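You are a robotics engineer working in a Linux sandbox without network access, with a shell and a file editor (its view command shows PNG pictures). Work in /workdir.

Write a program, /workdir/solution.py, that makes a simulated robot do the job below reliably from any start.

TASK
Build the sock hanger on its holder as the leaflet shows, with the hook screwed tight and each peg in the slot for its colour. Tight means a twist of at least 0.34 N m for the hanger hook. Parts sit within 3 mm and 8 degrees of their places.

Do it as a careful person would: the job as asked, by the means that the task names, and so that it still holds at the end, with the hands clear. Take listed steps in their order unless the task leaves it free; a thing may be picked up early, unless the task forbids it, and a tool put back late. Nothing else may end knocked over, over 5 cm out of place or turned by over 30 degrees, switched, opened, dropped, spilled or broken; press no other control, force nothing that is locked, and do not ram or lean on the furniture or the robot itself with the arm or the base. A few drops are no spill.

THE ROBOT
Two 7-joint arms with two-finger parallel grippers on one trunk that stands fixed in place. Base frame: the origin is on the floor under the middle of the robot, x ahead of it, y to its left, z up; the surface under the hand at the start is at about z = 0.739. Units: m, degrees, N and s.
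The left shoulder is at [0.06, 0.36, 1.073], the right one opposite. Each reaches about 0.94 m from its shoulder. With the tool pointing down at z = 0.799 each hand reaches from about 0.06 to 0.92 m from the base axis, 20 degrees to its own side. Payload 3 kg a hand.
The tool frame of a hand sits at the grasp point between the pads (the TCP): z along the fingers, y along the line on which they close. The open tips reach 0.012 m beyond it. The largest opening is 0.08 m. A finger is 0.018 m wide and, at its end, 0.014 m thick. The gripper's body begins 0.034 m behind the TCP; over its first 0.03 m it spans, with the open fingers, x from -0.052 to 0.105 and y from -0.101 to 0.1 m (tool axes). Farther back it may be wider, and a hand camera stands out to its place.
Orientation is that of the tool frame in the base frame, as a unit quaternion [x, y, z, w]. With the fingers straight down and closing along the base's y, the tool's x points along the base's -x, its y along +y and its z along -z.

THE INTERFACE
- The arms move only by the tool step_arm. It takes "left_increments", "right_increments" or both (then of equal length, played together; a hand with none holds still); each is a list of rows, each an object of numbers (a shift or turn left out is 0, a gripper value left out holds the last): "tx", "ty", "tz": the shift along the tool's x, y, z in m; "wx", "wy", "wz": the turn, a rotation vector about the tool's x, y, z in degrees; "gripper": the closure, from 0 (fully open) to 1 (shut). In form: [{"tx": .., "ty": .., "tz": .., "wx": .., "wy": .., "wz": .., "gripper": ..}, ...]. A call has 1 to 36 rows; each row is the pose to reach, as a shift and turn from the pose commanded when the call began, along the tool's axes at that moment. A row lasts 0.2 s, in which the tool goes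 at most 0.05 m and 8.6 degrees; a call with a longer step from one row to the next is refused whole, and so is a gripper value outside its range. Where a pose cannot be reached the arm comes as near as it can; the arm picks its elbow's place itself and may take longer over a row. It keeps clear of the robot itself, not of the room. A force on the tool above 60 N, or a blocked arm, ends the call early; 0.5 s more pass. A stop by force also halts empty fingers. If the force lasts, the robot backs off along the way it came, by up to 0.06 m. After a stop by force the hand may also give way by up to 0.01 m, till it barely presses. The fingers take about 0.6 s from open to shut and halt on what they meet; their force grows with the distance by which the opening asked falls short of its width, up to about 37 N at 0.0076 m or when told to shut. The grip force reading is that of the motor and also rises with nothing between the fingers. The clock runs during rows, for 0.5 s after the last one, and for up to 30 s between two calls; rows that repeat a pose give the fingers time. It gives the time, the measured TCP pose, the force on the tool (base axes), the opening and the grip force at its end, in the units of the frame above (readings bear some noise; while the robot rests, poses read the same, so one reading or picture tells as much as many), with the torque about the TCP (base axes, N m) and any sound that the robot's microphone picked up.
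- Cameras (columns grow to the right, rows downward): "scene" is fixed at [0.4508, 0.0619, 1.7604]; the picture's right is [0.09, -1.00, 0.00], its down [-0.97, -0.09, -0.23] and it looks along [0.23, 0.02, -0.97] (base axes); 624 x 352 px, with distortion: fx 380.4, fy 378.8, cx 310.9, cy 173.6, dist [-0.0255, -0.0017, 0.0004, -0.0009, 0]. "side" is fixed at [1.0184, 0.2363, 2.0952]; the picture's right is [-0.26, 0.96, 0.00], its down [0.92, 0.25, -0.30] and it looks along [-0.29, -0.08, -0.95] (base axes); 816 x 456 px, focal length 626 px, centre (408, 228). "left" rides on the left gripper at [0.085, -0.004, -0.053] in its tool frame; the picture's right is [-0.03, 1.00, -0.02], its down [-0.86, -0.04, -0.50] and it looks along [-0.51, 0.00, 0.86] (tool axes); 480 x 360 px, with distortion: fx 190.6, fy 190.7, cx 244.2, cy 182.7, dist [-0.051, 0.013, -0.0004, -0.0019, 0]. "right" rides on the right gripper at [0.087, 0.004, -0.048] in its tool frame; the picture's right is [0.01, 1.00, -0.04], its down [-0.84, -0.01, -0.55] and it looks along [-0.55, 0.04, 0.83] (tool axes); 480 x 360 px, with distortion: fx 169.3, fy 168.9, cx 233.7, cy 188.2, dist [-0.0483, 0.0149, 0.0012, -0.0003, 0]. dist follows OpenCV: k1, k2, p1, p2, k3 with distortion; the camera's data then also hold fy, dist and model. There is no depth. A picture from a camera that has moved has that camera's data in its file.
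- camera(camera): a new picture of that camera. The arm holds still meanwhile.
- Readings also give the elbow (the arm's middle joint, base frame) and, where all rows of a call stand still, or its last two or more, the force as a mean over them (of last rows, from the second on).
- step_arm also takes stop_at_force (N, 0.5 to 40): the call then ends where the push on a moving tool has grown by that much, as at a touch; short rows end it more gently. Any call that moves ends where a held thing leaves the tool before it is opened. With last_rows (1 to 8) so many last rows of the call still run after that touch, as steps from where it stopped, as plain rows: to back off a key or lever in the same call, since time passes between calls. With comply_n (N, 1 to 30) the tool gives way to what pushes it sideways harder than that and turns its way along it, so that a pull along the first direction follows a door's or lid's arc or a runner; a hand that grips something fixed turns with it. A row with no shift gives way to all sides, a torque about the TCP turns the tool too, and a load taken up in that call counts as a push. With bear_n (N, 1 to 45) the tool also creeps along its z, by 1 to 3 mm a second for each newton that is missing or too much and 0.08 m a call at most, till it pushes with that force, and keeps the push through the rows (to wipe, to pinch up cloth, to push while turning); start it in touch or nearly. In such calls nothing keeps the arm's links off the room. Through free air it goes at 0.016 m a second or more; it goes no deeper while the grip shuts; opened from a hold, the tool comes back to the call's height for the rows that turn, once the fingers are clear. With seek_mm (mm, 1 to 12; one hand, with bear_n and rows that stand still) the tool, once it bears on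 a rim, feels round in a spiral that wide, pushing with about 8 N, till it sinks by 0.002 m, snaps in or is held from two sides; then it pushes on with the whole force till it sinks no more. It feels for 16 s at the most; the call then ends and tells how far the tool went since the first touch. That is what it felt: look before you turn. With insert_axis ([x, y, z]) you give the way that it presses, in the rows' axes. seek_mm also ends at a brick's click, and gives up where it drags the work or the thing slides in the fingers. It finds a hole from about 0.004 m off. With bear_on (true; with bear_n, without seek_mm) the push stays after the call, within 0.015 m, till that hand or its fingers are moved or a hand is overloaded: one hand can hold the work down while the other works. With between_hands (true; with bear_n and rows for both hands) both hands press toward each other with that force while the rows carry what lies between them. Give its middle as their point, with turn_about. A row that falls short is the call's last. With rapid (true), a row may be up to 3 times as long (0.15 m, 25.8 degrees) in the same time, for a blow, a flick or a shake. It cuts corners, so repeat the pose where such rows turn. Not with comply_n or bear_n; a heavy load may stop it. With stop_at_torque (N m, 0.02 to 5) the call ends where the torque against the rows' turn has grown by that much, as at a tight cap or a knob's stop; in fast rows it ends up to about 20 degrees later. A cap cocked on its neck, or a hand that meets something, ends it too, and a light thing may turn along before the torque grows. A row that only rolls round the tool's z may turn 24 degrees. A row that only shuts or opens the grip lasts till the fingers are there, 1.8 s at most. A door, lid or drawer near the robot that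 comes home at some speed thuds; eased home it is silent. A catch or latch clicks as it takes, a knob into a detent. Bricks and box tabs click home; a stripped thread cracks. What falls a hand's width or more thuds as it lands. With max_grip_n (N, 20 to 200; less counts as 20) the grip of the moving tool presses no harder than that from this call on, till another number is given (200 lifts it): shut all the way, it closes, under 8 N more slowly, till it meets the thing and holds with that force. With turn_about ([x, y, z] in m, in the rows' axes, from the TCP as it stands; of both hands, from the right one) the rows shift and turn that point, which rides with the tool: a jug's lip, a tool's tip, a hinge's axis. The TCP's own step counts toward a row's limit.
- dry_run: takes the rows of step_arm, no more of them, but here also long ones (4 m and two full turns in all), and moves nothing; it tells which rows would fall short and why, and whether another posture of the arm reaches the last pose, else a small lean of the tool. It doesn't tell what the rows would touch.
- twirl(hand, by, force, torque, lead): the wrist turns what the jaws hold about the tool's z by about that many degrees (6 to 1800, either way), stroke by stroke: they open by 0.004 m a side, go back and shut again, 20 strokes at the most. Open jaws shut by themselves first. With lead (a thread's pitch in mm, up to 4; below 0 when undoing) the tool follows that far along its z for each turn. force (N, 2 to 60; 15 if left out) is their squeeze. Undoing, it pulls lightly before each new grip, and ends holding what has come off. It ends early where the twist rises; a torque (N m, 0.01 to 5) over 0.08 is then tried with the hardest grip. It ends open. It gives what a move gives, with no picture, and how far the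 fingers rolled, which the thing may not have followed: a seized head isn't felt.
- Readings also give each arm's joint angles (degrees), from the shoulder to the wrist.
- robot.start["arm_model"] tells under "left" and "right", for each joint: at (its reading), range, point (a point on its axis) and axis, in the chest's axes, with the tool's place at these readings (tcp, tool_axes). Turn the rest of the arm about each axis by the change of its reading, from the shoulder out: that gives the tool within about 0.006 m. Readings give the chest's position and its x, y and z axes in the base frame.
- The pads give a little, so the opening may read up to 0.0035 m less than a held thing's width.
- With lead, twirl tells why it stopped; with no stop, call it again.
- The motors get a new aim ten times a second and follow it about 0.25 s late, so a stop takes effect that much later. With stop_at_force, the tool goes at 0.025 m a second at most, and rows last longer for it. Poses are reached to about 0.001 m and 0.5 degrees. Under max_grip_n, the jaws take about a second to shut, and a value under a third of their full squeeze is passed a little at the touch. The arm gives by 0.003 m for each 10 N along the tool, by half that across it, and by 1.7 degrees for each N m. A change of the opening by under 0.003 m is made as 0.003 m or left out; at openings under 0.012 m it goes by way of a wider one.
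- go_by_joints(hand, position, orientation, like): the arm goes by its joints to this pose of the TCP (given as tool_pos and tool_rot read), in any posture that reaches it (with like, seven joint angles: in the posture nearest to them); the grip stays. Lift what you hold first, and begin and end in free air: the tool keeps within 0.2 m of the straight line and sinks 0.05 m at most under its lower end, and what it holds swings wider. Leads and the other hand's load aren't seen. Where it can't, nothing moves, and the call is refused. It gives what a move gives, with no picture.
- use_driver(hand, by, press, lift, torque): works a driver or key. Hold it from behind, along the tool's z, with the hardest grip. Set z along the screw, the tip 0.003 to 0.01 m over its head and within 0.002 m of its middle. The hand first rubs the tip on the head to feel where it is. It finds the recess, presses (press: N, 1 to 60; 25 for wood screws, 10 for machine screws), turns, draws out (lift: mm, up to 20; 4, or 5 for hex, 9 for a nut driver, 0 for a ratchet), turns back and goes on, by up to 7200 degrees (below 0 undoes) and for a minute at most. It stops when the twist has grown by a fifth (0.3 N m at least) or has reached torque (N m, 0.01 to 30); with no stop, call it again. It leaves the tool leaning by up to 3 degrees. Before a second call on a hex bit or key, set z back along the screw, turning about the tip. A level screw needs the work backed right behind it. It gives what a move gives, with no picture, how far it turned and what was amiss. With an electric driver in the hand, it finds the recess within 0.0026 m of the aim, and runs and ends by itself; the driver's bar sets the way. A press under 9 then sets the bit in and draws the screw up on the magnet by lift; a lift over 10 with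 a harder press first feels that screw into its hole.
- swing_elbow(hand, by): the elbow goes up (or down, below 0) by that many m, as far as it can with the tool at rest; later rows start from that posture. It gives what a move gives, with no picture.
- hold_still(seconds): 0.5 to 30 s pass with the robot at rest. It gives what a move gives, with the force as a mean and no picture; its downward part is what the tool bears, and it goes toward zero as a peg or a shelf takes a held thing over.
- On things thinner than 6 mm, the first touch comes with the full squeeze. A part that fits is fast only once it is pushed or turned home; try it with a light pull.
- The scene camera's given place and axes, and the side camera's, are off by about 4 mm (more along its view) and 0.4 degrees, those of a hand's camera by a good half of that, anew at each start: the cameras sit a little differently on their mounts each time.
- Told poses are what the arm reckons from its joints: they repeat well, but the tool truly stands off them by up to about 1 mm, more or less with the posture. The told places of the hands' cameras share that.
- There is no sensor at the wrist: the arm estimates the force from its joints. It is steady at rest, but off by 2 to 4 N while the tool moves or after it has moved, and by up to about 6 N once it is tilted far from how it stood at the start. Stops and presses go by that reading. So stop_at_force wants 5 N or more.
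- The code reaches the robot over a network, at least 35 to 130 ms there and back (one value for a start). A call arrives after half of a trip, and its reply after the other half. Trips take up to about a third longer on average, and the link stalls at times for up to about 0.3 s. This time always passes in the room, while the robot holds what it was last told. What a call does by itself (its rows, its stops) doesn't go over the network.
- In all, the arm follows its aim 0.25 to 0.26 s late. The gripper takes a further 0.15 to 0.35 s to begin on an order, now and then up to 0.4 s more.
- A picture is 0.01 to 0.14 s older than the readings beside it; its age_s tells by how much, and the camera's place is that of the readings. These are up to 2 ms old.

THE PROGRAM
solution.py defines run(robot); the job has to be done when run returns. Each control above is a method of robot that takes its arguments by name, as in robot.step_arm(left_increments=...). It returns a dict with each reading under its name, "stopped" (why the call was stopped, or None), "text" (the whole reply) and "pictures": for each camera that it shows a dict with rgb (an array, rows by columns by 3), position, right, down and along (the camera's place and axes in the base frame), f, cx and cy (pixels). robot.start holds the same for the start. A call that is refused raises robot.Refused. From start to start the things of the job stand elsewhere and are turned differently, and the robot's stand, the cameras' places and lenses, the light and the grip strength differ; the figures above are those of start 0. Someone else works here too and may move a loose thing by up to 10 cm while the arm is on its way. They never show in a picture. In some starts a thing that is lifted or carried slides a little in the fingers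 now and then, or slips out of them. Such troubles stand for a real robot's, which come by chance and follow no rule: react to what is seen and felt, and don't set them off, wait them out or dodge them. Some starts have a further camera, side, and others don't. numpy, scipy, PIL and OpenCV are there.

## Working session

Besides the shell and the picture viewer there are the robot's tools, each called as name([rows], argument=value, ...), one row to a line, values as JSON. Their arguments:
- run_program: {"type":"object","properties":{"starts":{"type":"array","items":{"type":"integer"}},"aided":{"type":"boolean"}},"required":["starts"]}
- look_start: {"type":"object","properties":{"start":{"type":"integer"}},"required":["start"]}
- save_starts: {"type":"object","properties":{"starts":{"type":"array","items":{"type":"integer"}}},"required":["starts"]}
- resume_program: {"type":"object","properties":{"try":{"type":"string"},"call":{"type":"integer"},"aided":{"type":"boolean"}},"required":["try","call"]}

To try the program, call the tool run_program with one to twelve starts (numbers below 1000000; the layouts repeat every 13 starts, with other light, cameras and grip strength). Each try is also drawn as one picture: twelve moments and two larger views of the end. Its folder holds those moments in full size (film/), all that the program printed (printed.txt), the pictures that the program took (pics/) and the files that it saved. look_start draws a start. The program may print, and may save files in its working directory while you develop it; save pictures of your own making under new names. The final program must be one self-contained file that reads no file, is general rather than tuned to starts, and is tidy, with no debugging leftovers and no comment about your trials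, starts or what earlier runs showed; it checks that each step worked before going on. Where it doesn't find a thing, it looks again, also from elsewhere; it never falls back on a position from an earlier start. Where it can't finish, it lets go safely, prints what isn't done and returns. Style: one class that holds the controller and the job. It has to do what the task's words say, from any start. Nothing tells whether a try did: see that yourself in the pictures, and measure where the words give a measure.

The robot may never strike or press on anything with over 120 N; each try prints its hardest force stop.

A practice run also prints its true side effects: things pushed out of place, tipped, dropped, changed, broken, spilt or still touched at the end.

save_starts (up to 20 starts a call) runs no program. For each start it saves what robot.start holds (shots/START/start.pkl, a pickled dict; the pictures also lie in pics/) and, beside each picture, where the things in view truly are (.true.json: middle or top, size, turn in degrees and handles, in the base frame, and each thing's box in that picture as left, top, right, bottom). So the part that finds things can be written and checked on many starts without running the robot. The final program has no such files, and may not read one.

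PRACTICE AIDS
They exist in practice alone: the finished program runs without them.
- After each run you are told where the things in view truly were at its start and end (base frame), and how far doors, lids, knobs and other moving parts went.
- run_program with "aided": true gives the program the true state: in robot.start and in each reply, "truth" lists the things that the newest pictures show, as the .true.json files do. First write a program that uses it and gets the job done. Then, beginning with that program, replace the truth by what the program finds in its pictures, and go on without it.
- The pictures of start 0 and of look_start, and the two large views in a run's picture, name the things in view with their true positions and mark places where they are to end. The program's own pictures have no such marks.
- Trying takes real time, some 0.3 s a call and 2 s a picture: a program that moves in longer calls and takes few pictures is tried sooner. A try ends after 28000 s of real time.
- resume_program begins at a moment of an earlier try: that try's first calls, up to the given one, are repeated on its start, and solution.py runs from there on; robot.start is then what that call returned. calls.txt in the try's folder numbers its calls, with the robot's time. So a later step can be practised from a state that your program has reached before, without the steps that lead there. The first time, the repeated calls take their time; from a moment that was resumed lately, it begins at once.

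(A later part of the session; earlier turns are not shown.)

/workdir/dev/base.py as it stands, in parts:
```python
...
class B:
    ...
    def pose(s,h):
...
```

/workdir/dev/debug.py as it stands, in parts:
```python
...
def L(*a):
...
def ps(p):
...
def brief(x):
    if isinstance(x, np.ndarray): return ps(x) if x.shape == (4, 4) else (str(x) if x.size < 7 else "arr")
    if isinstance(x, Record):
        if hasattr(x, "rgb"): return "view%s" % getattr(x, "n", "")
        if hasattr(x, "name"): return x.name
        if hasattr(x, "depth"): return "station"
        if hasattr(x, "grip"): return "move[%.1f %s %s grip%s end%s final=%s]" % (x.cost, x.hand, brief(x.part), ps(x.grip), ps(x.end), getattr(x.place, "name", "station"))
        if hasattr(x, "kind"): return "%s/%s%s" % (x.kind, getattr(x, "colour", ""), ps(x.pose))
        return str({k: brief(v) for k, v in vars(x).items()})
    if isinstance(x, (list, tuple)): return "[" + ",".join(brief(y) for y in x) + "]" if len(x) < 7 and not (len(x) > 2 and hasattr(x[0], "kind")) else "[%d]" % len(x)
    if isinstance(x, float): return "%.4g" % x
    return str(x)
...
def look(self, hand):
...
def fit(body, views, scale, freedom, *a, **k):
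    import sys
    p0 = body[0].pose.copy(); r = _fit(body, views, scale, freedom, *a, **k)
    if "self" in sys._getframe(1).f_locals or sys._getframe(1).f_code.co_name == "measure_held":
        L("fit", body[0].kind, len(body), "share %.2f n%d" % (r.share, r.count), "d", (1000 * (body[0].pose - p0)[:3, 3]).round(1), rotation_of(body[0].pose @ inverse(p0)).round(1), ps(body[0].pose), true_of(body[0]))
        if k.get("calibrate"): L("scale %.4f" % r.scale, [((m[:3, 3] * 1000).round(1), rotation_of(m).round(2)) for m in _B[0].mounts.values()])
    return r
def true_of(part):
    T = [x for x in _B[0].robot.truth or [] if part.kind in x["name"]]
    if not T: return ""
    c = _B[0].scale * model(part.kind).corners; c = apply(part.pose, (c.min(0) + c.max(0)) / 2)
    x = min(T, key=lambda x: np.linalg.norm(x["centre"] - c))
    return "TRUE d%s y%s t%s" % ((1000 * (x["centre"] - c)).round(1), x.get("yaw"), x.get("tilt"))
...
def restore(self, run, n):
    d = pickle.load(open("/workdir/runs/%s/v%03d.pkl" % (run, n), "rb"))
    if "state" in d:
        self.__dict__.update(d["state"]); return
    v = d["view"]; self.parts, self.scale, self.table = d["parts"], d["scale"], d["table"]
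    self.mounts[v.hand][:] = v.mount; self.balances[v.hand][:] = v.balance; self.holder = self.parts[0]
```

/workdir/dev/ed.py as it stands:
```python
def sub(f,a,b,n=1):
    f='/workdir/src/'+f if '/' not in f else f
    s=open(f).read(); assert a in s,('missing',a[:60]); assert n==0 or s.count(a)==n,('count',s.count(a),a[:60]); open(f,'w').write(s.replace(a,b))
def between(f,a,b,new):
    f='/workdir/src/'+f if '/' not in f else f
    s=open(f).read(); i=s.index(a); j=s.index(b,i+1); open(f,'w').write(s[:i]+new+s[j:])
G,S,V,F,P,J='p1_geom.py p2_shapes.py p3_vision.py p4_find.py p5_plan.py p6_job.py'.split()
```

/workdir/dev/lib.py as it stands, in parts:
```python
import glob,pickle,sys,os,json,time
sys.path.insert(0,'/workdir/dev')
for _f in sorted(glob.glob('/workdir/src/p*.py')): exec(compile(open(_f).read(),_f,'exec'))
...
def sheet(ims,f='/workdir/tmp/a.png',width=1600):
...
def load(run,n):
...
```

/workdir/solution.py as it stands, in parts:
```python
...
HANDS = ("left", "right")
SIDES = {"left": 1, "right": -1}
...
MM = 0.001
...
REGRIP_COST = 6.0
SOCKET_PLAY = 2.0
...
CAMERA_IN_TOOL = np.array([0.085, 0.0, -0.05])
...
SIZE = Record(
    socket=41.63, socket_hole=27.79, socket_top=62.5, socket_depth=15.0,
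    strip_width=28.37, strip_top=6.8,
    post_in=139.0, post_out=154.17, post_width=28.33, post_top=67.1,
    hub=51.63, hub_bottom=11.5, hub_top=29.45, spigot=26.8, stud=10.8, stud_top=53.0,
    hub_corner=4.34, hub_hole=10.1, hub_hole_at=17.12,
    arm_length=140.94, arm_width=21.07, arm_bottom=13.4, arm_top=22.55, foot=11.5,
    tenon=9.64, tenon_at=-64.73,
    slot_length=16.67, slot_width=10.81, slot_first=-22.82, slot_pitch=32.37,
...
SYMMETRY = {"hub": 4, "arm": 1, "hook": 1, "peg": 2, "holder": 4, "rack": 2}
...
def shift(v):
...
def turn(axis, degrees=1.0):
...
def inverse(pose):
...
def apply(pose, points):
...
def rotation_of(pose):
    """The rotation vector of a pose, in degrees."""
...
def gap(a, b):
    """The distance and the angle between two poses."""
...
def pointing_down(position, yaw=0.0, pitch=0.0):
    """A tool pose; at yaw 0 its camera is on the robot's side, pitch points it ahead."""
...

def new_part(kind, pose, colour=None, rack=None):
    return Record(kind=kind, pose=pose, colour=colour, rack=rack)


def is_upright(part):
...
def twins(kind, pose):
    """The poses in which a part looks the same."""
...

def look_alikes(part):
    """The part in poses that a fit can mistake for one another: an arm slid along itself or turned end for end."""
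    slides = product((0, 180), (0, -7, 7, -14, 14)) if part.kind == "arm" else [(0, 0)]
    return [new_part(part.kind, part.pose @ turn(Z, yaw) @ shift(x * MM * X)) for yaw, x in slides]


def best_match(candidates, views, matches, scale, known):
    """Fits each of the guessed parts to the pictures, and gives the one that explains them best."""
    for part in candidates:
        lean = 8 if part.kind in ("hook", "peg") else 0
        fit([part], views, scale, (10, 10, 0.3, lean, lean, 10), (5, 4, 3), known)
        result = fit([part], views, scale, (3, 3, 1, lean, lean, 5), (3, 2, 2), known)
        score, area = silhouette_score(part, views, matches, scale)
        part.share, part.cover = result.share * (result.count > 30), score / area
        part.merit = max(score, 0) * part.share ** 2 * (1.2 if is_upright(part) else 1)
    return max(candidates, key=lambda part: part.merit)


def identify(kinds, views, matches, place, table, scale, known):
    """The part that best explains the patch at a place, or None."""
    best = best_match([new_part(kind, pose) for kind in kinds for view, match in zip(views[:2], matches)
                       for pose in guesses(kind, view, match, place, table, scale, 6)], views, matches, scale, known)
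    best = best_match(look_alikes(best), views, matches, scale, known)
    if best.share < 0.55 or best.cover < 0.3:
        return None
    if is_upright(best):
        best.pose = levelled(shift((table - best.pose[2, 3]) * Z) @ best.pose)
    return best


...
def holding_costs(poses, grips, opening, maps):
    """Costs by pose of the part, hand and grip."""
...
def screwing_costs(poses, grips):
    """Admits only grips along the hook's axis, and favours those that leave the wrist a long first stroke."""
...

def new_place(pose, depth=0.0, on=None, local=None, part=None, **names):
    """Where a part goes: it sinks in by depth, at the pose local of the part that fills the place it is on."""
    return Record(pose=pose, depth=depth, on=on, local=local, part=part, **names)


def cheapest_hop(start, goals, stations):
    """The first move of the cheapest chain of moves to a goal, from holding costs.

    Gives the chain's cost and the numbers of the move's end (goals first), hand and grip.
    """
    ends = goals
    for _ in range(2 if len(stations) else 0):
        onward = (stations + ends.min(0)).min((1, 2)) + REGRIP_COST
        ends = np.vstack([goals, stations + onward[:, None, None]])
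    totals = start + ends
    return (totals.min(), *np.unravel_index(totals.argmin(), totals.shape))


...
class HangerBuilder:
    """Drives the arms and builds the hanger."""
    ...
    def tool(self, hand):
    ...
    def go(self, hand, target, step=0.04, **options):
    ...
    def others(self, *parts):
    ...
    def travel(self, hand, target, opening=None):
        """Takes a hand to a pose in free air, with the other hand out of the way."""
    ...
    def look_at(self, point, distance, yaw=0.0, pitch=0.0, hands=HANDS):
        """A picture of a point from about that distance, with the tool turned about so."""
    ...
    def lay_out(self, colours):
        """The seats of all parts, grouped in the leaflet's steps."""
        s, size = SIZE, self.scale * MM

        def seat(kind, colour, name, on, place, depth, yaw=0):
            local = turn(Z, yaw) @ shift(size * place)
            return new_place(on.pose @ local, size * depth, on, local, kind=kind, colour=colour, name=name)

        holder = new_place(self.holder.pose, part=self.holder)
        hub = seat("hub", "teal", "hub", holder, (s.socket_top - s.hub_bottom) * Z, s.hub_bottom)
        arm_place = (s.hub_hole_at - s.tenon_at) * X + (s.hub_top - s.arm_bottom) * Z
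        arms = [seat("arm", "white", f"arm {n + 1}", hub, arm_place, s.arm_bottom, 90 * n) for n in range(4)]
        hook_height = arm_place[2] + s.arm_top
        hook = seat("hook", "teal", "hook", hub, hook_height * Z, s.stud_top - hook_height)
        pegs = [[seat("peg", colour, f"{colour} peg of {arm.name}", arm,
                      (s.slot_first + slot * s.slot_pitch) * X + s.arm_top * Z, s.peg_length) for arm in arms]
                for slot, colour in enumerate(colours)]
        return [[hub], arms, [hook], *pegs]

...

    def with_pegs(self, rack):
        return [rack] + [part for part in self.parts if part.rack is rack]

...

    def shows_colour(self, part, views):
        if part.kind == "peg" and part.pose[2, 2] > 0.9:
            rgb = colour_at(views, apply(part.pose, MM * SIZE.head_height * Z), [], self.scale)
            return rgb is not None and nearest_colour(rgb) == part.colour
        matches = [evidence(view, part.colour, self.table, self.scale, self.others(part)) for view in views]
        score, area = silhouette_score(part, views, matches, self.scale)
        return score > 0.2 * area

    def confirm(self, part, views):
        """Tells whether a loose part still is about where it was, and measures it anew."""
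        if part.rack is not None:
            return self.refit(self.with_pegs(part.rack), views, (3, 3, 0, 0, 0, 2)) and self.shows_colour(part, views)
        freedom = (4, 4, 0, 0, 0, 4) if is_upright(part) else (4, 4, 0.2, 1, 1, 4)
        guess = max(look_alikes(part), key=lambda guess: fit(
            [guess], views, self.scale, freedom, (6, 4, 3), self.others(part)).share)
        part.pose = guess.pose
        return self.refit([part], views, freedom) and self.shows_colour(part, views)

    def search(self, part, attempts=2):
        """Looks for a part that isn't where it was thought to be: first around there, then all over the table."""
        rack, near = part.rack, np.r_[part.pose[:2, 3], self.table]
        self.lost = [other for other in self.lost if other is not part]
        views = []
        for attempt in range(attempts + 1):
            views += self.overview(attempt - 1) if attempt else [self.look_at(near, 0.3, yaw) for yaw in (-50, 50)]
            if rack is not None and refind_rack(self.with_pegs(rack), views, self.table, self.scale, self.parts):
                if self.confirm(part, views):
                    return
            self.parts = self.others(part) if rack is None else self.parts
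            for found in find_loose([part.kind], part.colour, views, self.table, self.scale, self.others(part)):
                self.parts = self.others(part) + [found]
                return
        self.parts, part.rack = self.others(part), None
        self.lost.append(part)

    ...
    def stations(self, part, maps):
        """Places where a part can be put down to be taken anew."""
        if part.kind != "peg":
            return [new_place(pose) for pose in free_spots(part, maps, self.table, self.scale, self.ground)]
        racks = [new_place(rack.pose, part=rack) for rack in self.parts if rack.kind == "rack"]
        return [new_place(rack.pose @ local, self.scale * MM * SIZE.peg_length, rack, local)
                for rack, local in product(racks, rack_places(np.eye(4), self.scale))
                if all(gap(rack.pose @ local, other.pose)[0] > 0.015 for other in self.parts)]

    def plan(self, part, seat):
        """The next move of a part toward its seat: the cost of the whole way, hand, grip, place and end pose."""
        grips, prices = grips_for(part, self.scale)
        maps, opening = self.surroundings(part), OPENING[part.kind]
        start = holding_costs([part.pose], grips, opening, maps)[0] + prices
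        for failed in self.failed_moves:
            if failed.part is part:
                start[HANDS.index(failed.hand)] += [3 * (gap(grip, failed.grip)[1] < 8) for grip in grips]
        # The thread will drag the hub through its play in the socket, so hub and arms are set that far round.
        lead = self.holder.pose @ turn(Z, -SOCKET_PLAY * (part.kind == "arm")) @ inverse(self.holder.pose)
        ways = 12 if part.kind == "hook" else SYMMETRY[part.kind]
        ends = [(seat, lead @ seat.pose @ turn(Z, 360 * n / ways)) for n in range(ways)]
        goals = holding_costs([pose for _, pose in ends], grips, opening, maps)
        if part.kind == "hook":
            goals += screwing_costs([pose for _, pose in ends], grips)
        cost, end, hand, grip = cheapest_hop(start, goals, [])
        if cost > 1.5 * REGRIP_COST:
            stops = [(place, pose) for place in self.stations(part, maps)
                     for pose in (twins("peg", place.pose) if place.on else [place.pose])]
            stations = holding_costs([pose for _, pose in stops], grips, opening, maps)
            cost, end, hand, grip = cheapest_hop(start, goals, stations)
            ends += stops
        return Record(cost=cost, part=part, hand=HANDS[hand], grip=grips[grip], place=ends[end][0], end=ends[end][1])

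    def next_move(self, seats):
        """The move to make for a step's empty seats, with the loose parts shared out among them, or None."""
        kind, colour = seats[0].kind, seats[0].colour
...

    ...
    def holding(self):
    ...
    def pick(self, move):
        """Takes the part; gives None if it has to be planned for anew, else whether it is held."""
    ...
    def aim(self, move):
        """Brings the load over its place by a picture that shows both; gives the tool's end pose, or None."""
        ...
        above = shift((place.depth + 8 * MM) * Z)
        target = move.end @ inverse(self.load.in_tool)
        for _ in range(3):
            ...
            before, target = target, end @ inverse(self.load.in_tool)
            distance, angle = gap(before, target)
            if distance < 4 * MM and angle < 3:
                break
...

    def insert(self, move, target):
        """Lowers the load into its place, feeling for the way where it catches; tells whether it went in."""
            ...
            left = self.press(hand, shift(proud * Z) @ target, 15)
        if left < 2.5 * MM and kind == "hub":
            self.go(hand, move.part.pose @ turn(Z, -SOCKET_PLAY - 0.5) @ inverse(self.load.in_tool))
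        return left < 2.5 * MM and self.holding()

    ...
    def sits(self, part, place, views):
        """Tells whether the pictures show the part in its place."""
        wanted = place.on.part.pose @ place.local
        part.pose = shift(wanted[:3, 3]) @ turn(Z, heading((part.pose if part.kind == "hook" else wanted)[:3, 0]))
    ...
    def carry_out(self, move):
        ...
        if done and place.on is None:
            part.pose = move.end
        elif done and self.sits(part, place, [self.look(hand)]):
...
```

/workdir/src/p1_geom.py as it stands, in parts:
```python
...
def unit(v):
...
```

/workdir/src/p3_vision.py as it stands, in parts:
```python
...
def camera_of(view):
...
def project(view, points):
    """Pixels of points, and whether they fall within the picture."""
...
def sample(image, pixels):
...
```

View /workdir/tmp/a.png

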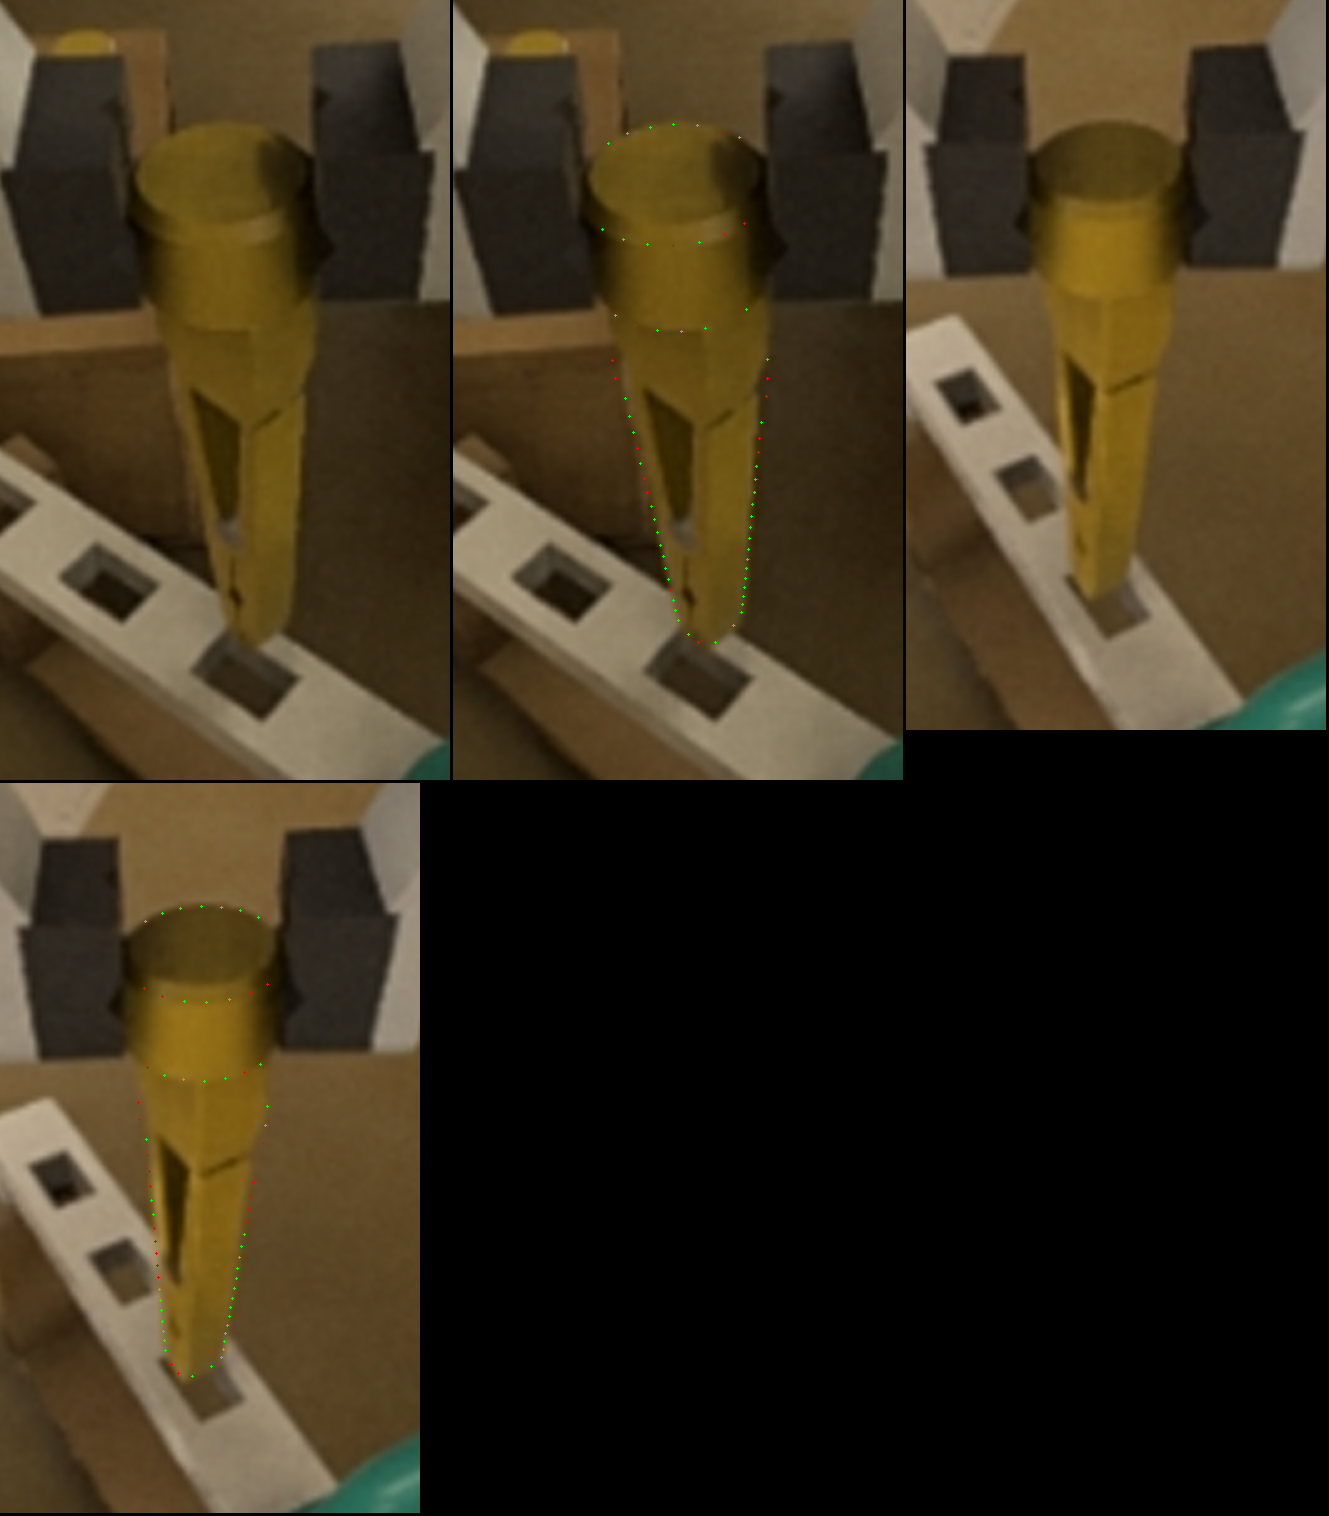

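```bash
cd /workdir; cat > tmp/e.py <<'E'
import sys; sys.path.insert(0,'/workdir/dev')
from ed import *
sub(G,"tenon=9.64, tenon_at=-64.73,","tenon=9.64, tenon_at=-64.73, arm_seat=17.15,")
between(P,'def new_place(','def cheapest_hop','''def new_place(local, on=None, depth=0.0, part=None, **names):
    """Where a part goes: it sinks in by depth, at the pose local of the part that fills the place it is on."""
    return Record(local=local, on=on, depth=depth, part=part, **names)


def pose_of(place):
    return place.local if place.on is None else place.on.part.pose @ place.local


''')
between(F,'def look_alikes(','def best_match','''def look_alikes(part):
    """Poses that a fit can mistake for one another: an arm slid along itself or turned end for end."""
    slides = product((0, 180), (0, -7, 7, -14, 14)) if part.kind == "arm" else [(0, 0)]
    return [part.pose @ turn(Z, yaw) @ shift(x * MM * X) for yaw, x in slides]


''')
sub(F,"best_match(look_alikes(best), views","best_match([new_part(best.kind, pose) for pose in look_alikes(best)], views")
between(J,'        def seat(kind','        pegs = [[seat','''        def seat(kind, colour, name, on, place, depth, yaw=0):
            return new_place(turn(Z, yaw) @ shift(size * place), on, size * depth, kind=kind, colour=colour, name=name)

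        holder = new_place(self.holder.pose, part=self.holder)
        hub = seat("hub", "teal", "hub", holder, (s.socket_top - s.hub_bottom) * Z, s.hub_bottom)
        arm_place = (s.hub_hole_at - s.tenon_at) * X + s.arm_seat * Z
        arms = [seat("arm", "white", f"arm {n + 1}", hub, arm_place, s.hub_top - s.arm_seat, 90 * n) for n in range(4)]
        hook_height = s.arm_seat + s.arm_top
        hook = seat("hook", "teal", "hook", hub, hook_height * Z, s.stud_top - hook_height)
''')
between(J,'    def with_pegs(','    def shows_colour','''    def with_pegs(self, part):
        """A part together with the pegs that hang in it."""
        return [part] + [peg for peg in self.parts if peg.carrier is part]

    def refit(self, body, views, freedom, guesses=None, pivot=None):
        """Fits parts anew from guessed poses of the first one; tells whether the pictures show them."""
        trials = [[new_part(part.kind, guess @ inverse(body[0].pose) @ part.pose) for part in body]
                  for guess in guesses or [body[0].pose]]
        shares = [fit(trial, views, self.scale, freedom, (6, 4, 3, 2, 2), self.others(*body),
                      None if pivot is None else shift(apply(trial[0].pose, pivot))).share for trial in trials]
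        if max(shares) > 0.55:
            for part, found in zip(body, trials[np.argmax(shares)]):
                part.pose = found.pose
        return max(shares) > 0.55

    def follow(self, place, views):
        """Measures anew a part that sits in its place, within the play that it has there."""
        part, tenon = place.part, self.scale * MM * SIZE.tenon_at * X
        if part.kind != "arm":
            return self.refit(self.with_pegs(part), views, (2, 2, 0, 0, 0, 1.5))
        swings = [pose_of(place) @ shift(tenon) @ turn(Z, angle) @ shift(-tenon) for angle in range(-9, 10, 3)]
        return self.refit(self.with_pegs(part), views, (1.5, 1.5, 0, 0, 0, 2), [part.pose] + swings, tenon)

''')
between(J,'    def confirm(self','    def search(self','''    def confirm(self, part, views):
        """Tells whether a loose part still is about where it was, and measures it anew."""
        if part.carrier is not None:
            shown = self.refit(self.with_pegs(part.carrier), views, (3, 3, 0, 0, 0, 2))
        else:
            lean = 0 if is_upright(part) else 1
            shown = self.refit([part], views, (4, 4, lean / 5, lean, lean, 4), look_alikes(part))
        return shown and self.shows_colour(part, views)

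''')
sub(J,"part.rack","part.carrier",0)
sub(S,"rack=None):\n    return Record(kind=kind, pose=pose, colour=colour, rack=rack)","carrier=None):\n    return Record(kind=kind, pose=pose, colour=colour, carrier=carrier)")
sub(F,"rack=rack","carrier=rack")
sub(J,"new_place(rack.pose @ local, self.scale * MM * SIZE.peg_length, rack, local)","new_place(local, rack, self.scale * MM * SIZE.peg_length)")
sub(J,"gap(rack.pose @ local, other.pose)","gap(rack.part.pose @ local, other.pose)")
between(J,"        # The thread will drag","    def next_move",'''        ways = 12 if part.kind == "hook" else SYMMETRY[part.kind]
        ends = [(seat, turn(Z, 360 * n / ways)) for n in range(ways)]
        poses = [pose_of(seat) @ way for _, way in ends]
        goals = holding_costs(poses, grips, opening, maps) + (screwing_costs(poses, grips) if part.kind == "hook" else 0)
        cost, end, hand, grip = cheapest_hop(start, goals, [])
        if cost > 1.5 * REGRIP_COST:
            stops = [(place, way) for place in self.stations(part, maps)
                     for way in twins("peg", np.eye(4))[:1 if place.on is None else 2]]
            stations = holding_costs([pose_of(place) @ way for place, way in stops], grips, opening, maps)
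            cost, end, hand, grip = cheapest_hop(start, goals, stations)
            ends += stops
        return Record(cost=cost, part=part, hand=HANDS[hand], grip=grips[grip], place=ends[end][0], way=ends[end][1])

''')
between(J,"        target = move.end @ inverse(self.load.in_tool)","            distance, angle = gap(before",'''        target = pose_of(place) @ move.way @ inverse(self.load.in_tool)
        for _ in range(3):
            if not (self.holding() and self.travel(hand, above @ target) and self.holding()):
                return None
            view = self.look(hand)
            self.load.in_tool = measure_held(part, view, self.scale, self.others(part))
            if place.on is not None:
                self.follow(place.on, [view])
            before, target = target, pose_of(place) @ move.way @ inverse(self.load.in_tool)
''')
sub(J,'''        if left < 2.5 * MM and kind == "hub":
            self.go(hand, move.part.pose @ turn(Z, -SOCKET_PLAY - 0.5) @ inverse(self.load.in_tool))
''','')
sub(J,"wanted = place.on.part.pose @ place.local","wanted = pose_of(place)")
sub(J,"part.pose = move.end","part.pose = pose_of(place)")
sub(J,'''part.carrier = place.on.part if place.on.part.kind == "rack" else None''','''part.carrier = place.on.part if part.kind == "peg" else None''')
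sub('/workdir/dev/debug.py','ps(x.end)','ps(pose_of(x.place) @ x.way)')
sub('/workdir/dev/debug.py','''        self.__dict__.update(d["state"]); return''','''        self.__dict__.update(d["state"])
        for p in self.parts:
            if not hasattr(p, "carrier"): p.carrier = p.rack
        return''')
sub('/workdir/dev/debug.py','''    if "self" in sys._getframe(1).f_locals or sys._getframe(1).f_code.co_name == "measure_held":
''','''    _shares.append((r.share, r.count))
    if k.get("calibrate") and "self" in sys._getframe(1).f_locals:
''')
sub('/workdir/dev/debug.py','def true_of(part):','''_shares = []
def said(name, part, p0):
    L(name, part.kind, "%.2f n%d /%d" % (*max(_shares), len(_shares)), "d", (1000 * (part.pose - p0)[:3, 3]).round(1), rotation_of(part.pose @ inverse(p0)).round(1), ps(part.pose), true_of(part))
_refit = HangerBuilder.refit
def refit(self, body, *a, **k):
    p0 = body[0].pose.copy(); _shares.clear(); r = _refit(self, body, *a, **k); said("refit", body[0], p0); return r
HangerBuilder.refit = refit
_mh = measure_held
def measure_held(part, view, *a, **k):
    _shares.clear(); r = _mh(part, view, *a, **k); said("held", new_part(part.kind, view.tool @ r), part.pose); return r
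def true_of(part):''')
E
python tmp/e.py; cat > dev/x.py <<'E'
def _restore(self):
    restore(self,'011_start0',38); self.load=None
    self.aims = {hand: self.tool(hand) for hand in HANDS}
    hook=[p for p in self.parts if p.kind=='hook'][0]
    old=self.seats; self.seats=sum(self.lay_out(('yellow','blue','red')),[])
    for a,b in zip(old,self.seats): b.part=a.part
    self.seats[5].part=hook
    for s in self.seats[1:6]: s.part.pose[2,3]=pose_of(s)[2,3]
def _build(self):
    _restore(self)
    view = self.look_at(apply(self.holder.pose, 0.08 * Z), 0.24)
    for s in self.seats[:5]: self.follow(s,[view])
    move=self.next_move([self.seats[12]]); h=move.hand; o=HANDS[h=='left']
    self.pick(move); move.part.carrier=None
    P=np.array([0.6,0,1.02]); self.travel(h,pointing_down(P))
    cam=pointing_down(P-0.045*Z,SIDES[h]*90,35)@shift(-CAMERA_IN_TOOL-0.17*turn(Y,-15)[:3,2])
    cam=pointing_down(P-0.045*Z,SIDES[h]*90,60)@shift(-CAMERA_IN_TOOL-0.15*turn(Y,-10)[:3,2])
    for yaw in (0,30,60,90,120,150):
        self.go(h,pointing_down(P,SIDES[h]*(yaw-90))); self.look(h) if yaw==0 else None
    target=self.aim(move)
    self.load.in_tool=inverse(move.grip); target=pose_of(move.place)@move.way@move.grip
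    R=pose_of(move.place)[:3,:3]
    for off in ((0,0),(0,1.5),(0,-1.5),(1.5,0),(-1.5,0)):
        L('OFFSET',off); t=shift(R@np.r_[off,0]*MM)@target
        self.go(h,shift(0.075*Z)@t,0.01); self.follow(move.place.on,[self.look(h)])
        t=shift(R@np.r_[off,0]*MM)@pose_of(move.place)@move.way@move.grip; L('seat',ps(t))
        self.go(h,shift(0.04*Z)@t,0.005,stop_at_force=9)
        for z in range(36,-5,-4):
            self.go(h,shift(z*MM*Z)@t)
            if self.reading[h+'_ft_force'][2]>30: break
        self.look(h)
HangerBuilder.build=_build
E
cat src/p*.py dev/debug.py dev/x.py > solution.py; python -c "import solution"; grep -A12 '"hanger peg"' shots/0/pics/*scene.true.json | head -30 | tr -d ' \n'
```

```text
{"time_s":0.0,"things":[{"name":"hangerhub","centre":[0.749,0.234,0.765],"size":[0.051,0.051,0.052],"yaw":-135.0,"tilt":0,"foot_top_z":[0.739,0.79],"box":[247,133,273,158]},{"name":"hangerarm","centre":[0.534,0.34,0.75],"size":[0.139,0.021,0.023],"yaw":-63.0,"tilt":0,"foot_top_z":[0.739,0.761]},{"name":"hangerarm","centre":[0.687,0.351,0.75],"size":[0.139,0.021,0.023],"yaw":-71.0,"tilt":0,"foot_top_z":[0.739,0.761],"box":[206,154,242,169]},{"name":"hangerarm","centre":[0.811,0.422,0.75],"size":[0.139,0.021,0.023],"yaw":-56.0,"tilt":0,"foot_top_z":[0.739,0.761],"box":[172,105,221,134]},{"name":"hangerarm","centre":[0.625,0.178,0.75],"size":[0.139,0.021,0.023],"yaw":76.0,"tilt":0,"foot_top_z":[0.739,0.761],"box":[251,179,302,203]},{"name":"hangerpeg","centre":[0.604,-0.134,0.786],"size":[0.019,0.019,0.083],"yaw":95.0,"tilt":0,"foot_top_z":[0.744,0.827],"box":[394,201,402,208]},{"name":"hangerpeg","centre":[0.652,-0.173,0.786],"size":[0.019,0.019,0.083],"yaw":95.0,"tilt":0,"foot_top_z":[0.744,0.827],"box":[410,183,418,190]},{"name":"hangerpeg","centre":[0.814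,-0.14,0.786],"size":[0.019,0.019,0.083],"yaw":97.0,"tilt":0,"foot_top_z":[0.744,0.827],"box":[394,121,406,136]},{"name":"hangerpeg","centre":[0.645,-0.087,0.786],"size":[0.019,0.019,0.083],"yaw":-86.0,"tilt":0,"foot_top_z":[0.744,0.827],"box":[375,183,384,191]},{"name":"hangerpeg","centre":[0.853,-0.091,0.786],"size":[0.019,0.019,0.083],"yaw":97.0,"tilt":0,"foot_top_z":[0.744,0.827],"box":[380,106,388,114]},{"name":"hangerpeg","centre":[0.6,-0.091,0.786],"size":[0.019,0.019,0.083],"yaw":95.0,"tilt":0,"foot_top_z":[0.744,0.827],"box":[376,201,384,209]},{"name":"hangerpeg","centre":[0.803,-0.054,0.786],"size":[0.019,0.019,0.083],"yaw":97.0,"tilt":0,"foot_top_z":[0.744,0.827],"box":[364,123,373,137]},{"name":"hangerpeg","centre":[0.859,-0.134,0.786],"size":[0.019,0.019,0.083],"yaw":97.0,"tilt":0,"foot_top_z":[0.744,0.827],"box":[396,106,405,113]},{"name":"hangerpeg","centre":[0.649,-0.13,0.786],"size":[0.019,0.019,0.083],"yaw":95.0,"tilt":0,"foot_top_z":[0.744,0.827],"box":[393,183,400,190]},{"name":"hangerpeg","centre":[0.848,-0.049,0.786],"size":[0.019,0.019,0.083],"yaw":-79.0,"tilt":0,"foot_top_z":[0.744,0.827],"box":[364,106,372,115]},{"name":"hangerpeg","centre":[0.608,-0.177,0.786],"size":[0.019,0.019,0.083],"yaw":92.0,"tilt":0,"foot_top_z":[0.744,0.827],"box":[410,201,419,207]}]}
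```

resume_program(try="011_start0", call=229, aided=true)

```text
start 0: the program ran to its end; ended at 536 s after 96 calls; force stops 0; side effects: sh peg6 is still touched; picture: runs/013_start0/film.png
truly, at the start (base frame, m): hanger hub middle [0.749, 0.234, 0.765], turned -135.0 degrees; hanger arm middle [0.534, 0.34, 0.75], turned -63.0 degrees; hanger arm middle [0.687, 0.351, 0.75], turned -71.0 degrees; hanger arm middle [0.811, 0.422, 0.75], turned -56.0 degrees; hanger arm middle [0.625, 0.178, 0.75], turned 76.0 degrees; hanger peg middle [0.604, -0.134, 0.786], turned 95.0 degrees; hanger peg middle [0.652, -0.173, 0.786], turned 95.0 degrees; hanger peg middle [0.814, -0.14, 0.786], turned 97.0 degrees; hanger peg middle [0.645, -0.087, 0.786], turned -86.0 degrees; hanger peg middle [0.853, -0.091, 0.786], turned 97.0 degrees; hanger peg middle [0.6, -0.091, 0.786], turned 95.0 degrees; hanger peg middle [0.803, -0.054, 0.786], turned 97.0 degrees; hanger peg middle [0.859, -0.134, 0.786], turned 97.0 degrees; hanger peg middle [0.649, -0.13, 0.786], turned 95.0 degrees; hanger peg middle [0.848, -0.049, 0.786], turned -79.0 degrees; hanger peg middle [0.608, -0.177, 0.786], turned 92.0 degrees
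truly, at the end (base frame, m): hanger hub middle [0.704, 0.101, 0.815], turned -131.0 degrees; hanger arm middle [0.649, 0.042, 0.817], turned -134.0 degrees; hanger arm middle [0.644, 0.154, 0.817], turned 139.0 degrees; hanger arm middle [0.767, 0.051, 0.817], turned -38.0 degrees; hanger arm middle [0.754, 0.164, 0.817], turned 52.0 degrees; hanger peg middle [0.604, -0.134, 0.786], turned 95.0 degrees; hanger peg middle [0.652, -0.173, 0.786], turned 95.0 degrees; hanger peg middle [0.814, -0.14, 0.786], turned 97.0 degrees; hanger peg middle [0.645, -0.087, 0.786], turned -86.0 degrees; hanger peg middle [0.853, -0.091, 0.786], turned 97.0 degrees; hanger peg middle [0.643, 0.035, 0.8], turned 46.0 degrees; hanger peg middle [0.803, -0.054, 0.786], turned 97.0 degrees; hanger peg middle [0.859, -0.134, 0.786], turned 97.0 degrees; hanger peg middle [0.649, -0.13, 0.786], turned 95.0 degrees; hanger peg middle [0.848, -0.049, 0.786], turned -79.0 degrees; hanger peg middle [0.608, -0.177, 0.786], turned 92.0 degrees
```

```bash
cd /workdir; dev/lg 013_start0 "look_at" 400 | grep -v " g80\| g27" | sed 's/Tz.* t[0-9]*//' | head -130
```

```text
look_at [0.7034 0.1002 0.8184] 0.24
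 PIC 0 left
follow hub [view0]
 refit hub 0.93 n50 /1 d [ 0.5 0.4 -0. ] [-0. 0. 0.1] (704.0 100.3 788.6|y48.1 t0.0) TRUE d[ 0. -0.3 0.3] y-132.0 t0
=follow True 
follow arm 1 [view0]
 refit arm 0.89 n151 /8 d [-3.1 2.4 -0. ] [-0. 0. 3.5] (754.4 161.7 805.5|y51.1 t0.0) TRUE d[1.6 0.3 0.4] y51.0 t0
=follow True 
follow arm 2 [view0]
 refit arm 0.93 n171 /8 d [ 1.8 0.6 -0. ] [-0. -0. -0.6] (643.6 153.8 805.5|y138.0 t0.0) TRUE d[0.4 0.2 0.4] y138.0 t0
=follow True 
follow arm 3 [view0]
 refit arm 0.97 n177 /8 d [-1.8 2.6 -0. ] [ 0. -0. -2.] (647.6 42.3 805.5|y-134.2 t0.0) TRUE d[ 0.4 -0.3 0.4] y-134.0 t0
=follow True 
follow arm 4 [view0]
 refit arm 0.91 n155 /8 d [ 0.7 3.8 -0. ] [0. 0. 3.3] (765.0 49.7 805.5|y-38.5 t0.0) TRUE d[ 2. -0.7 0.4] y-38.0 t0
=follow True 
=next_move move[0.0 left peg/blue(599.2 -90.9 815.7|y95.1 t0.0) grip(0.0 0.0 13.2|y45.0 t180.0) end(641.0 35.5 827.7|y45.8 t0.0) final=blue peg of arm
 PIC 1 left
 refit rack 0.93 n279 /1 d [-0.6 0.1 -0. ] [ 0. 0. -0.1] (624.9 -131.7 738.4|y95.0 t0.0) 
 #6 l 2r [598.8 -90.3 868.6] F [1.3, -0.4, 0.0]  
 #7 l 8r {'saf': 9} [598.9 -90.6 828.4] F [0.7, -1.2, 0.9]  
 #8 l 1r g0 [598.9 -90.7 828.4] F [0.6, -1.0, 0.9]  
 #9 l 8r [598.9 -90.4 913.7] F [1.0, -0.6, 0.6]  
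 #10 l 7r [ 600.1 -0.1 1020.3] F [0.4, -0.7, 0.1]  
#11 l 12r [ 599.7 -0.1 1020. ] F [-0.1, -0.9, 0.5]  
PIC 2 left
#13 l 4r [ 599.9 -0.2 1019.8] F [0.9, -1.5, 0.7]  
#14 l 4r [ 600.6 -0.1 1020. ] F [0.4, 0.1, 0.7]  
#15 l 4r [ 599.8 -0.1 1019.9] F [1.3, -1.7, -0.2]  
#16 l 4r [ 599.9 -0. 1019.6] F [2.2, -0.8, 0.7]  
#17 l 4r [ 600.1 0.4 1020.1] F [1.2, 0.0, 0.3]  
 #18 l 20r [640.7 35.4 924.7] F [1.2, 0.7, 0.2]  
 #19 l 1r [641. 35.4 920.5] F [0.0, 0.5, 0.3]  
 PIC 3 left
 held peg 0.74 n46 /45 d [-0.1 -0.7 -0. ] [-1.3 -0. 0. ] (640.9 34.7 907.3|y46.1 t1.4) TRUE d[1.1 0.1 1.4] y46.0 t0
 follow arm 3 [view3]
 refit arm 0.94 n206 /8 d [ 0. -0.1 -0. ] [ 0. -0. 0.] (647.6 42.2 805.5|y-134.2 t0.0) TRUE d[ 0.4 -0.2 0.4] y-134.0 t0
 =follow True 
 #21 l 2r [641.1 35.3 920.7] F [0.8, -0.1, 0.0]  
=aim (641.2 35.8 840.9|y90.8 t178.7) 
OFFSET (0, 0)
#22 l 1r [640.8 35.2 916.2] F [1.0, -0.4, 0.9]  
PIC 4 left
follow arm 3 [view4]
 refit arm 0.93 n202 /8 d [-0.1 0.3 0. ] [-0. 0. -0.] (647.5 42.5 805.5|y-134.2 t0.0) TRUE d[ 0.5 -0.5 0.4] y-134.0 t0
=follow True 
seat (641.0 35.7 840.9|y90.8 t180.0)
#24 l 8r {'saf': 9} [640.9 35.8 881. ] F [1.1, -0.7, 0.1]  
#25 l 1r [640.9 35.8 877. ] F [0.4, -1.2, 0.0]  
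#26 l 1r [641. 35.8 872.9] F [0.7, -1.1, -0.1]  
#27 l 1r [641.2 36. 869.2] F [0.7, 0.0, 0.6]  
#28 l 1r [641. 35.4 864.8] F [0.4, -0.5, 0.7]  
#29 l 1r [641.1 35.8 863.4] F [-0.1, 0.9, 5.0]  
#30 l 1r [641.6 35.9 862.5] F [-2.2, 2.4, 12.2]  
#31 l 1r [641.6 35.7 853.1] F [-1.6, 1.7, 12.8]  
#32 l 1r [641.6 35.7 848.9] F [-1.6, 2.3, 13.2]  
#33 l 1r [641.6 35.4 845.1] F [1.0, 2.0, 13.5]  
#34 l 1r [641.5 35.7 840.7] F [1.3, 3.0, 13.3]  
#35 l 1r [641.6 35.7 840.6] F [-0.1, 2.3, 19.1]  
PIC 5 left
OFFSET (0, 1.5)
#37 l 8r [640.5 34.8 908.2] F [0.7, -1.4, -1.6]  
PIC 6 left
follow arm 3 [view6]
 refit arm 0.33 n68 /8 d [0. 0. 0.] [0. 0. 0.] (647.5 42.5 805.5|y-134.2 t0.0) TRUE d[-0.5 -2.5 65.4] y-134.0 t7
=follow False 
seat (642.0 34.7 840.9|y90.8 t180.0)
#39 l 6r {'saf': 9} [642. 34.7 880.8] F [0.4, 0.0, -0.1]  
#40 l 1r [642. 34.4 877.2] F [1.1, -1.1, 0.2]  
#41 l 1r [641.9 34.8 873.1] F [1.4, -1.1, 0.2]  
#42 l 1r [641.8 34.4 868.7] F [1.4, -1.4, -0.9]  
#43 l 1r [642.3 34.3 865.1] F [1.3, -1.9, -0.1]  
#44 l 1r [642.3 34.3 861.2] F [1.3, -1.3, -0.2]  
#45 l 1r [642.4 35.2 857.3] F [1.1, -0.9, 0.7]  
#46 l 1r [642.4 34.3 852.6] F [1.1, -0.2, 0.7]  
#47 l 1r [642.3 35.3 848.9] F [2.8, -0.6, -2.1]  
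#48 l 1r [642. 35.1 844.7] F [2.2, 0.6, -0.6]  
#49 l 1r [642.6 34.4 841.9] F [1.6, 0.4, 1.7]  
#50 l 1r [642.6 34.4 841.8] F [0.4, 2.0, 9.6]  
PIC 7 left
OFFSET (0, -1.5)
#52 l 8r [639.5 36.5 913.4] F [1.4, -0.8, -1.7]  
PIC 8 left
follow arm 3 [view8]
 refit arm 0.37 n77 /8 d [0. 0. 0.] [0. 0. 0.] (647.5 42.5 805.5|y-134.2 t0.0) TRUE d[-1.5 -0.5 69.4] y-134.0 t7
=follow False 
seat (639.9 36.8 840.9|y90.8 t180.0)
#54 l 7r {'saf': 9} [639.8 36.6 879.4] F [0.4, 0.5, -1.5]  
#55 l 1r [639.5 36.6 875.8] F [0.2, -0.4, -1.1]  
#56 l 1r [639.5 36.5 872.2] F [0.4, -0.8, -0.6]  
#57 l 1r [639.5 36.6 868.3] F [0.0, -1.0, -0.3]  
#58 l 1r [639.5 36.5 865. ] F [0.5, -1.2, -0.5]  
#59 l 1r [639.2 36.8 860.4] F [0.5, -0.5, -0.3]  
#60 l 1r [640.2 37. 857.7] F [1.8, -0.1, -0.6]  
#61 l 1r [640.2 37.8 852. ] F [4.1, 0.3, 0.1]  
#62 l 1r [640.4 37.2 848.8] F [4.4, 0.5, 0.5]  
#63 l 1r [640. 36.7 844.8] F [4.3, 0.7, 0.1]  
#64 l 1r [640.5 36.5 842.7] F [4.4, 0.9, 3.2]  
#65 l 1r [640.7 36.3 842.3] F [0.4, 3.4, 11.4]  
PIC 9 left
OFFSET (1.5, 0)
#67 l 8r [639.4 34.4 909.6] F [0.0, 0.1, -1.1]  
PIC 10 left
follow arm 3 [view10]
 refit arm 0.33 n70 /8 d [0. 0. 0.] [0. 0. 0.] (647.5 42.5 805.5|y-134.2 t0.0) TRUE d[-1.5 -2.5 65.4] y-134.0 t7
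=follow False 
seat (639.9 34.6 840.9|y90.8 t180.0)
#69 l 6r {'saf': 9} [639.4 34.6 880.2] F [2.2, -0.1, -1.2]  
#70 l 1r [640.6 34.7 877.4] F [1.5, 0.8, -1.6]  
#71 l 1r [639.5 34.4 872.6] F [1.7, 0.4, -1.0]  
#72 l 1r [639.9 35.3 869.2] F [1.2, -0.4, -1.4]  
#73 l 1r [640.2 35. 865.3] F [1.1, 0.3, -1.1]  
#74 l 1r [640.2 35. 861.5] F [0.9, -0.3, -0.5]  
#75 l 1r [640.1 34.4 857.1] F [-0.5, -0.5, 0.9]  
#76 l 1r [639.6 34.5 853.2] F [0.6, -0.7, 1.1]  
#77 l 1r [640.2 35.4 848.1] F [2.8, 1.9, -1.4]  
#78 l 1r [640.6 35.5 844.1] F [3.4, 1.4, 0.7]  
#79 l 1r [641.1 35.4 843.1] F [4.2, 2.3, 3.6]  
#80 l 1r [641.2 35.3 842.9] F [1.5, 3.9, 11.0]  
PIC 11 left
OFFSET (-1.5, 0)
#82 l 8r [640.1 34.8 909.9] F [1.0, -1.1, -2.2]  
PIC 12 left
follow arm 3 [view12]
 refit arm 0.33 n71 /8 d [0. 0. 0.] [0. 0. 0.] (647.5 42.5 805.5|y-134.2 t0.0) TRUE d[-1.5 -2.5 65.4] y-134.0 t7
=follow False 
seat (642.0 36.8 840.9|y90.8 t180.0)
#84 l 6r {'saf': 9} [641.9 36.5 880.6] F [1.2, -0.1, -0.6]  
#85 l 1r [642. 36.6 876.5] F [0.3, -1.0, -0.4]  
```

```bash
cd /workdir
cat dev/bundle.py | head -70; grep -B1 "fit peg\|held peg" runs/012_start0/log.txt | grep PIC | tr -d ' ' | tr '\n' ' '
```

```text
"""dev: joint fit of dims, part poses and camera mounts"""
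import lib
from lib import *
def bundle(scenes,dims,reaches,jitter=0.0003):
    # scene: Record(views, parts, scale, mounts); part.sig(6), part.views (optional idx)
    for reach in reaches:
        idx={}; n=len(dims); pri=[3.0]*n; off=[getattr(SIZE,d)-D0[d] for d in dims]
        def alloc(key,sig,o=None):
            nonlocal n
            idx[key]=n; n+=len(sig); pri.extend(sig); off.extend([0]*len(sig) if o is None else o)
        for sc in scenes:
            alloc(id(sc),[getattr(sc,'ssig',1e-6)])
            for p in sc.parts: alloc(id(p),p.sig)
            for m in sc.mounts.values(): alloc(id(m),[0.003]*3+[0.005]*3,np.r_[m[:3,3],np.radians(rotation_of(m))])
            for v in sc.views: alloc(id(v),[jitter]*3+[jitter*2]*3)
        kinds={p.kind for sc in scenes for p in sc.parts}
        model.cache_clear(); base={k:model(k) for k in kinds}; der={k:[] for k in kinds}
        for d in dims:
            setattr(SIZE,d,getattr(SIZE,d)+1e-5); model.cache_clear()
            for k in kinds:
                m=model(k)
                der[k].append(np.c_[m.points-base[k].points,m.radii-base[k].radii]/1e-5 if len(m.points)==len(base[k].points) else np.zeros((len(base[k].points),4)))
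            setattr(SIZE,d,getattr(SIZE,d)-1e-5)
        model.cache_clear()
        pri=np.array(pri); H=np.diag(1/pri**2); g=-np.array(off)/pri**2; res=[]
        for sc in scenes:
            for vi,v in enumerate(sc.views):
                C=camera_of(v); here=[p for p in sc.parts if vi in getattr(p,'views',range(999))]
                for p in here:
                    P,T,num=outline(p,v,sc.scale,here)
                    ok=np.linalg.norm(P-C[:3,3],axis=1)<getattr(sc,'far',0.33); P,T,num=P[ok],T[ok],num[ok]
                    if len(P)<10: continue
                    o,s,G=find_edges(v,P,T,reach); w=edge_weights(o,s,reach/2.5)/0.6**2
                    J=np.zeros((len(P),n)); rel=P-p.pose[:3,3]
                    if dims:
                        dd=np.array(der[p.kind])[:,num]; side=unit(np.cross(T,C[:3,3]-P))
                        J[:,:len(dims)]=(np.einsum('dni,ni->nd',dd[...,:3],G@p.pose[:3,:3])+dd[...,3].T*(G*side).sum(1)[:,None])*sc.scale
                    J[:,idx[id(sc)]]=(G*rel).sum(1)
                    i=idx[id(p)]; J[:,i:i+6]=np.c_[G,np.cross(rel,G)]
                    Jc=-np.c_[G@C[:3,:3],np.cross(P-C[:3,3],G)@C[:3,:3]]
                    for i in (idx[id(v.mount)],idx[id(v)]): J[:,i:i+6]=Jc
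                    H+=J.T@(J*w[:,None]); g+=J.T@(w*o); res.append(o[s>4])
        for sc in scenes:
            for v in sc.views:
                i=idx[id(v)]; g[i:i+6]-=getattr(v,'jit',np.zeros(6))/pri[i:i+6]**2
        x=np.linalg.solve(H,g); cov=np.sqrt(np.diag(np.linalg.inv(H)))
        for i,d in enumerate(dims): setattr(SIZE,d,getattr(SIZE,d)+x[i])
        model.cache_clear()
        for sc in scenes:
            sc.scale*=1+x[idx[id(sc)]]
            for p in sc.parts:
                d=x[idx[id(p)]:][:6]; t=p.pose[:3,3]+d[:3]; p.pose=turn(np.degrees(d[3:]))@p.pose; p.pose[:3,3]=t
            for m in sc.mounts.values(): d=x[idx[id(m)]:][:6]; m[:]=m@shift(d[:3])@turn(np.degrees(d[3:]))
            for v in sc.views: d=x[idx[id(v)]:][:6]; v.jit=getattr(v,'jit',0)+d; v.told=v.told@shift(d[:3])@turn(np.degrees(d[3:]))
    print('median abs',np.median(np.abs(np.concatenate(res))))
    print(', '.join(f'{d}={getattr(SIZE,d):.2f}'+(f'(+-{c:.1f})' if c>0.15 else '') for d,c in zip(dims,cov)))
    for sc in scenes:
        print('scale',sc.scale,{h:(m[:3,3]*1000,rotation_of(m)) for h,m in sc.mounts.items()},'jit',np.std([v.jit for v in sc.views],0)*1000)
        for p in sc.parts:
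            if p.kind!='peg': print('  ',p.kind,p.pose[:3,3],round(heading(p.pose[:3,0]),1),'x.z,y.z',np.degrees(np.arcsin(p.pose[2,:3].clip(-1,1))).round(1))
D0=dict(vars(SIZE))
FLAT=[0.01,0.01,1e-6,1e-6,1e-6,0.1]; FREE=[0.01]*3+[0.1]*3; FLATZ=[0.01,0.01,0.01,1e-6,1e-6,0.1]
def part(kind,p,yaw,sig=FLAT,**k): return Record(kind=kind,pose=shift(p)@turn(Z,yaw),sig=sig,**k)
PIC7left PIC17right PIC27right PIC36left 
```

```bash
cd /workdir; cat > dev/c1.py <<'E'
from lib import *
ims=[]
for run,n in (('012_start0',7),('012_start0',17),('012_start0',27),('012_start0',36),('013_start0',2),('013_start0',4)):
    d=load(run,n); l=d.state['load']; v=d.view; pose=v.tool@l.in_tool
    eye=apply(inverse(pose),camera_of(v)[:3,3]); print(run,n,eye*1000)
    # rectify on the vertical plane through the axis that faces the camera
    side=unit(np.cross(Z,eye)); 
    for axis,off in ((X,np.sign(eye[1])*4.15*Y),):
        a,z=np.meshgrid(np.arange(-16,16,0.125),np.arange(14,-80,-0.125))
        P=apply(pose,d.scale*MM*(a[...,None]*axis+z[...,None]*Z+off))
        im=sample(v.rgb,project(v,P)[0]).astype(float); im=np.uint8((im*1.6).clip(0,255)).copy()
        for k in range(-70,11,10): cv2.line(im,(0,(14-k)*8),(14,(14-k)*8),(255,255,255),1); cv2.putText(im,str(k),(16,(14-k)*8+4),0,0.35,(255,255,255))
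        for zz,w in ((0,15.5),(-19,15.5),(-37,12.5),(-55,9.5),(-73,6.5)):
            for s in (-1,0,1): cv2.circle(im,(int((16+s*w/2)*8),int((14-zz)*8)),1,(0,255,0),-1)
        ims.append(im)
sheet(ims)
E
rm -f tmp/a.png; python dev/c1.py
```

```text
012_start0 7 [ 60.4454 -54.5387  63.9858]
012_start0 17 [-73.3726  46.9995  62.6212]
012_start0 27 [-73.74    46.9137  61.7865]
012_start0 36 [68.4274 44.6071 64.1954]
013_start0 2 [54.4794 60.2605 64.1663]
013_start0 4 [54.6228 60.9107 64.1362]
```

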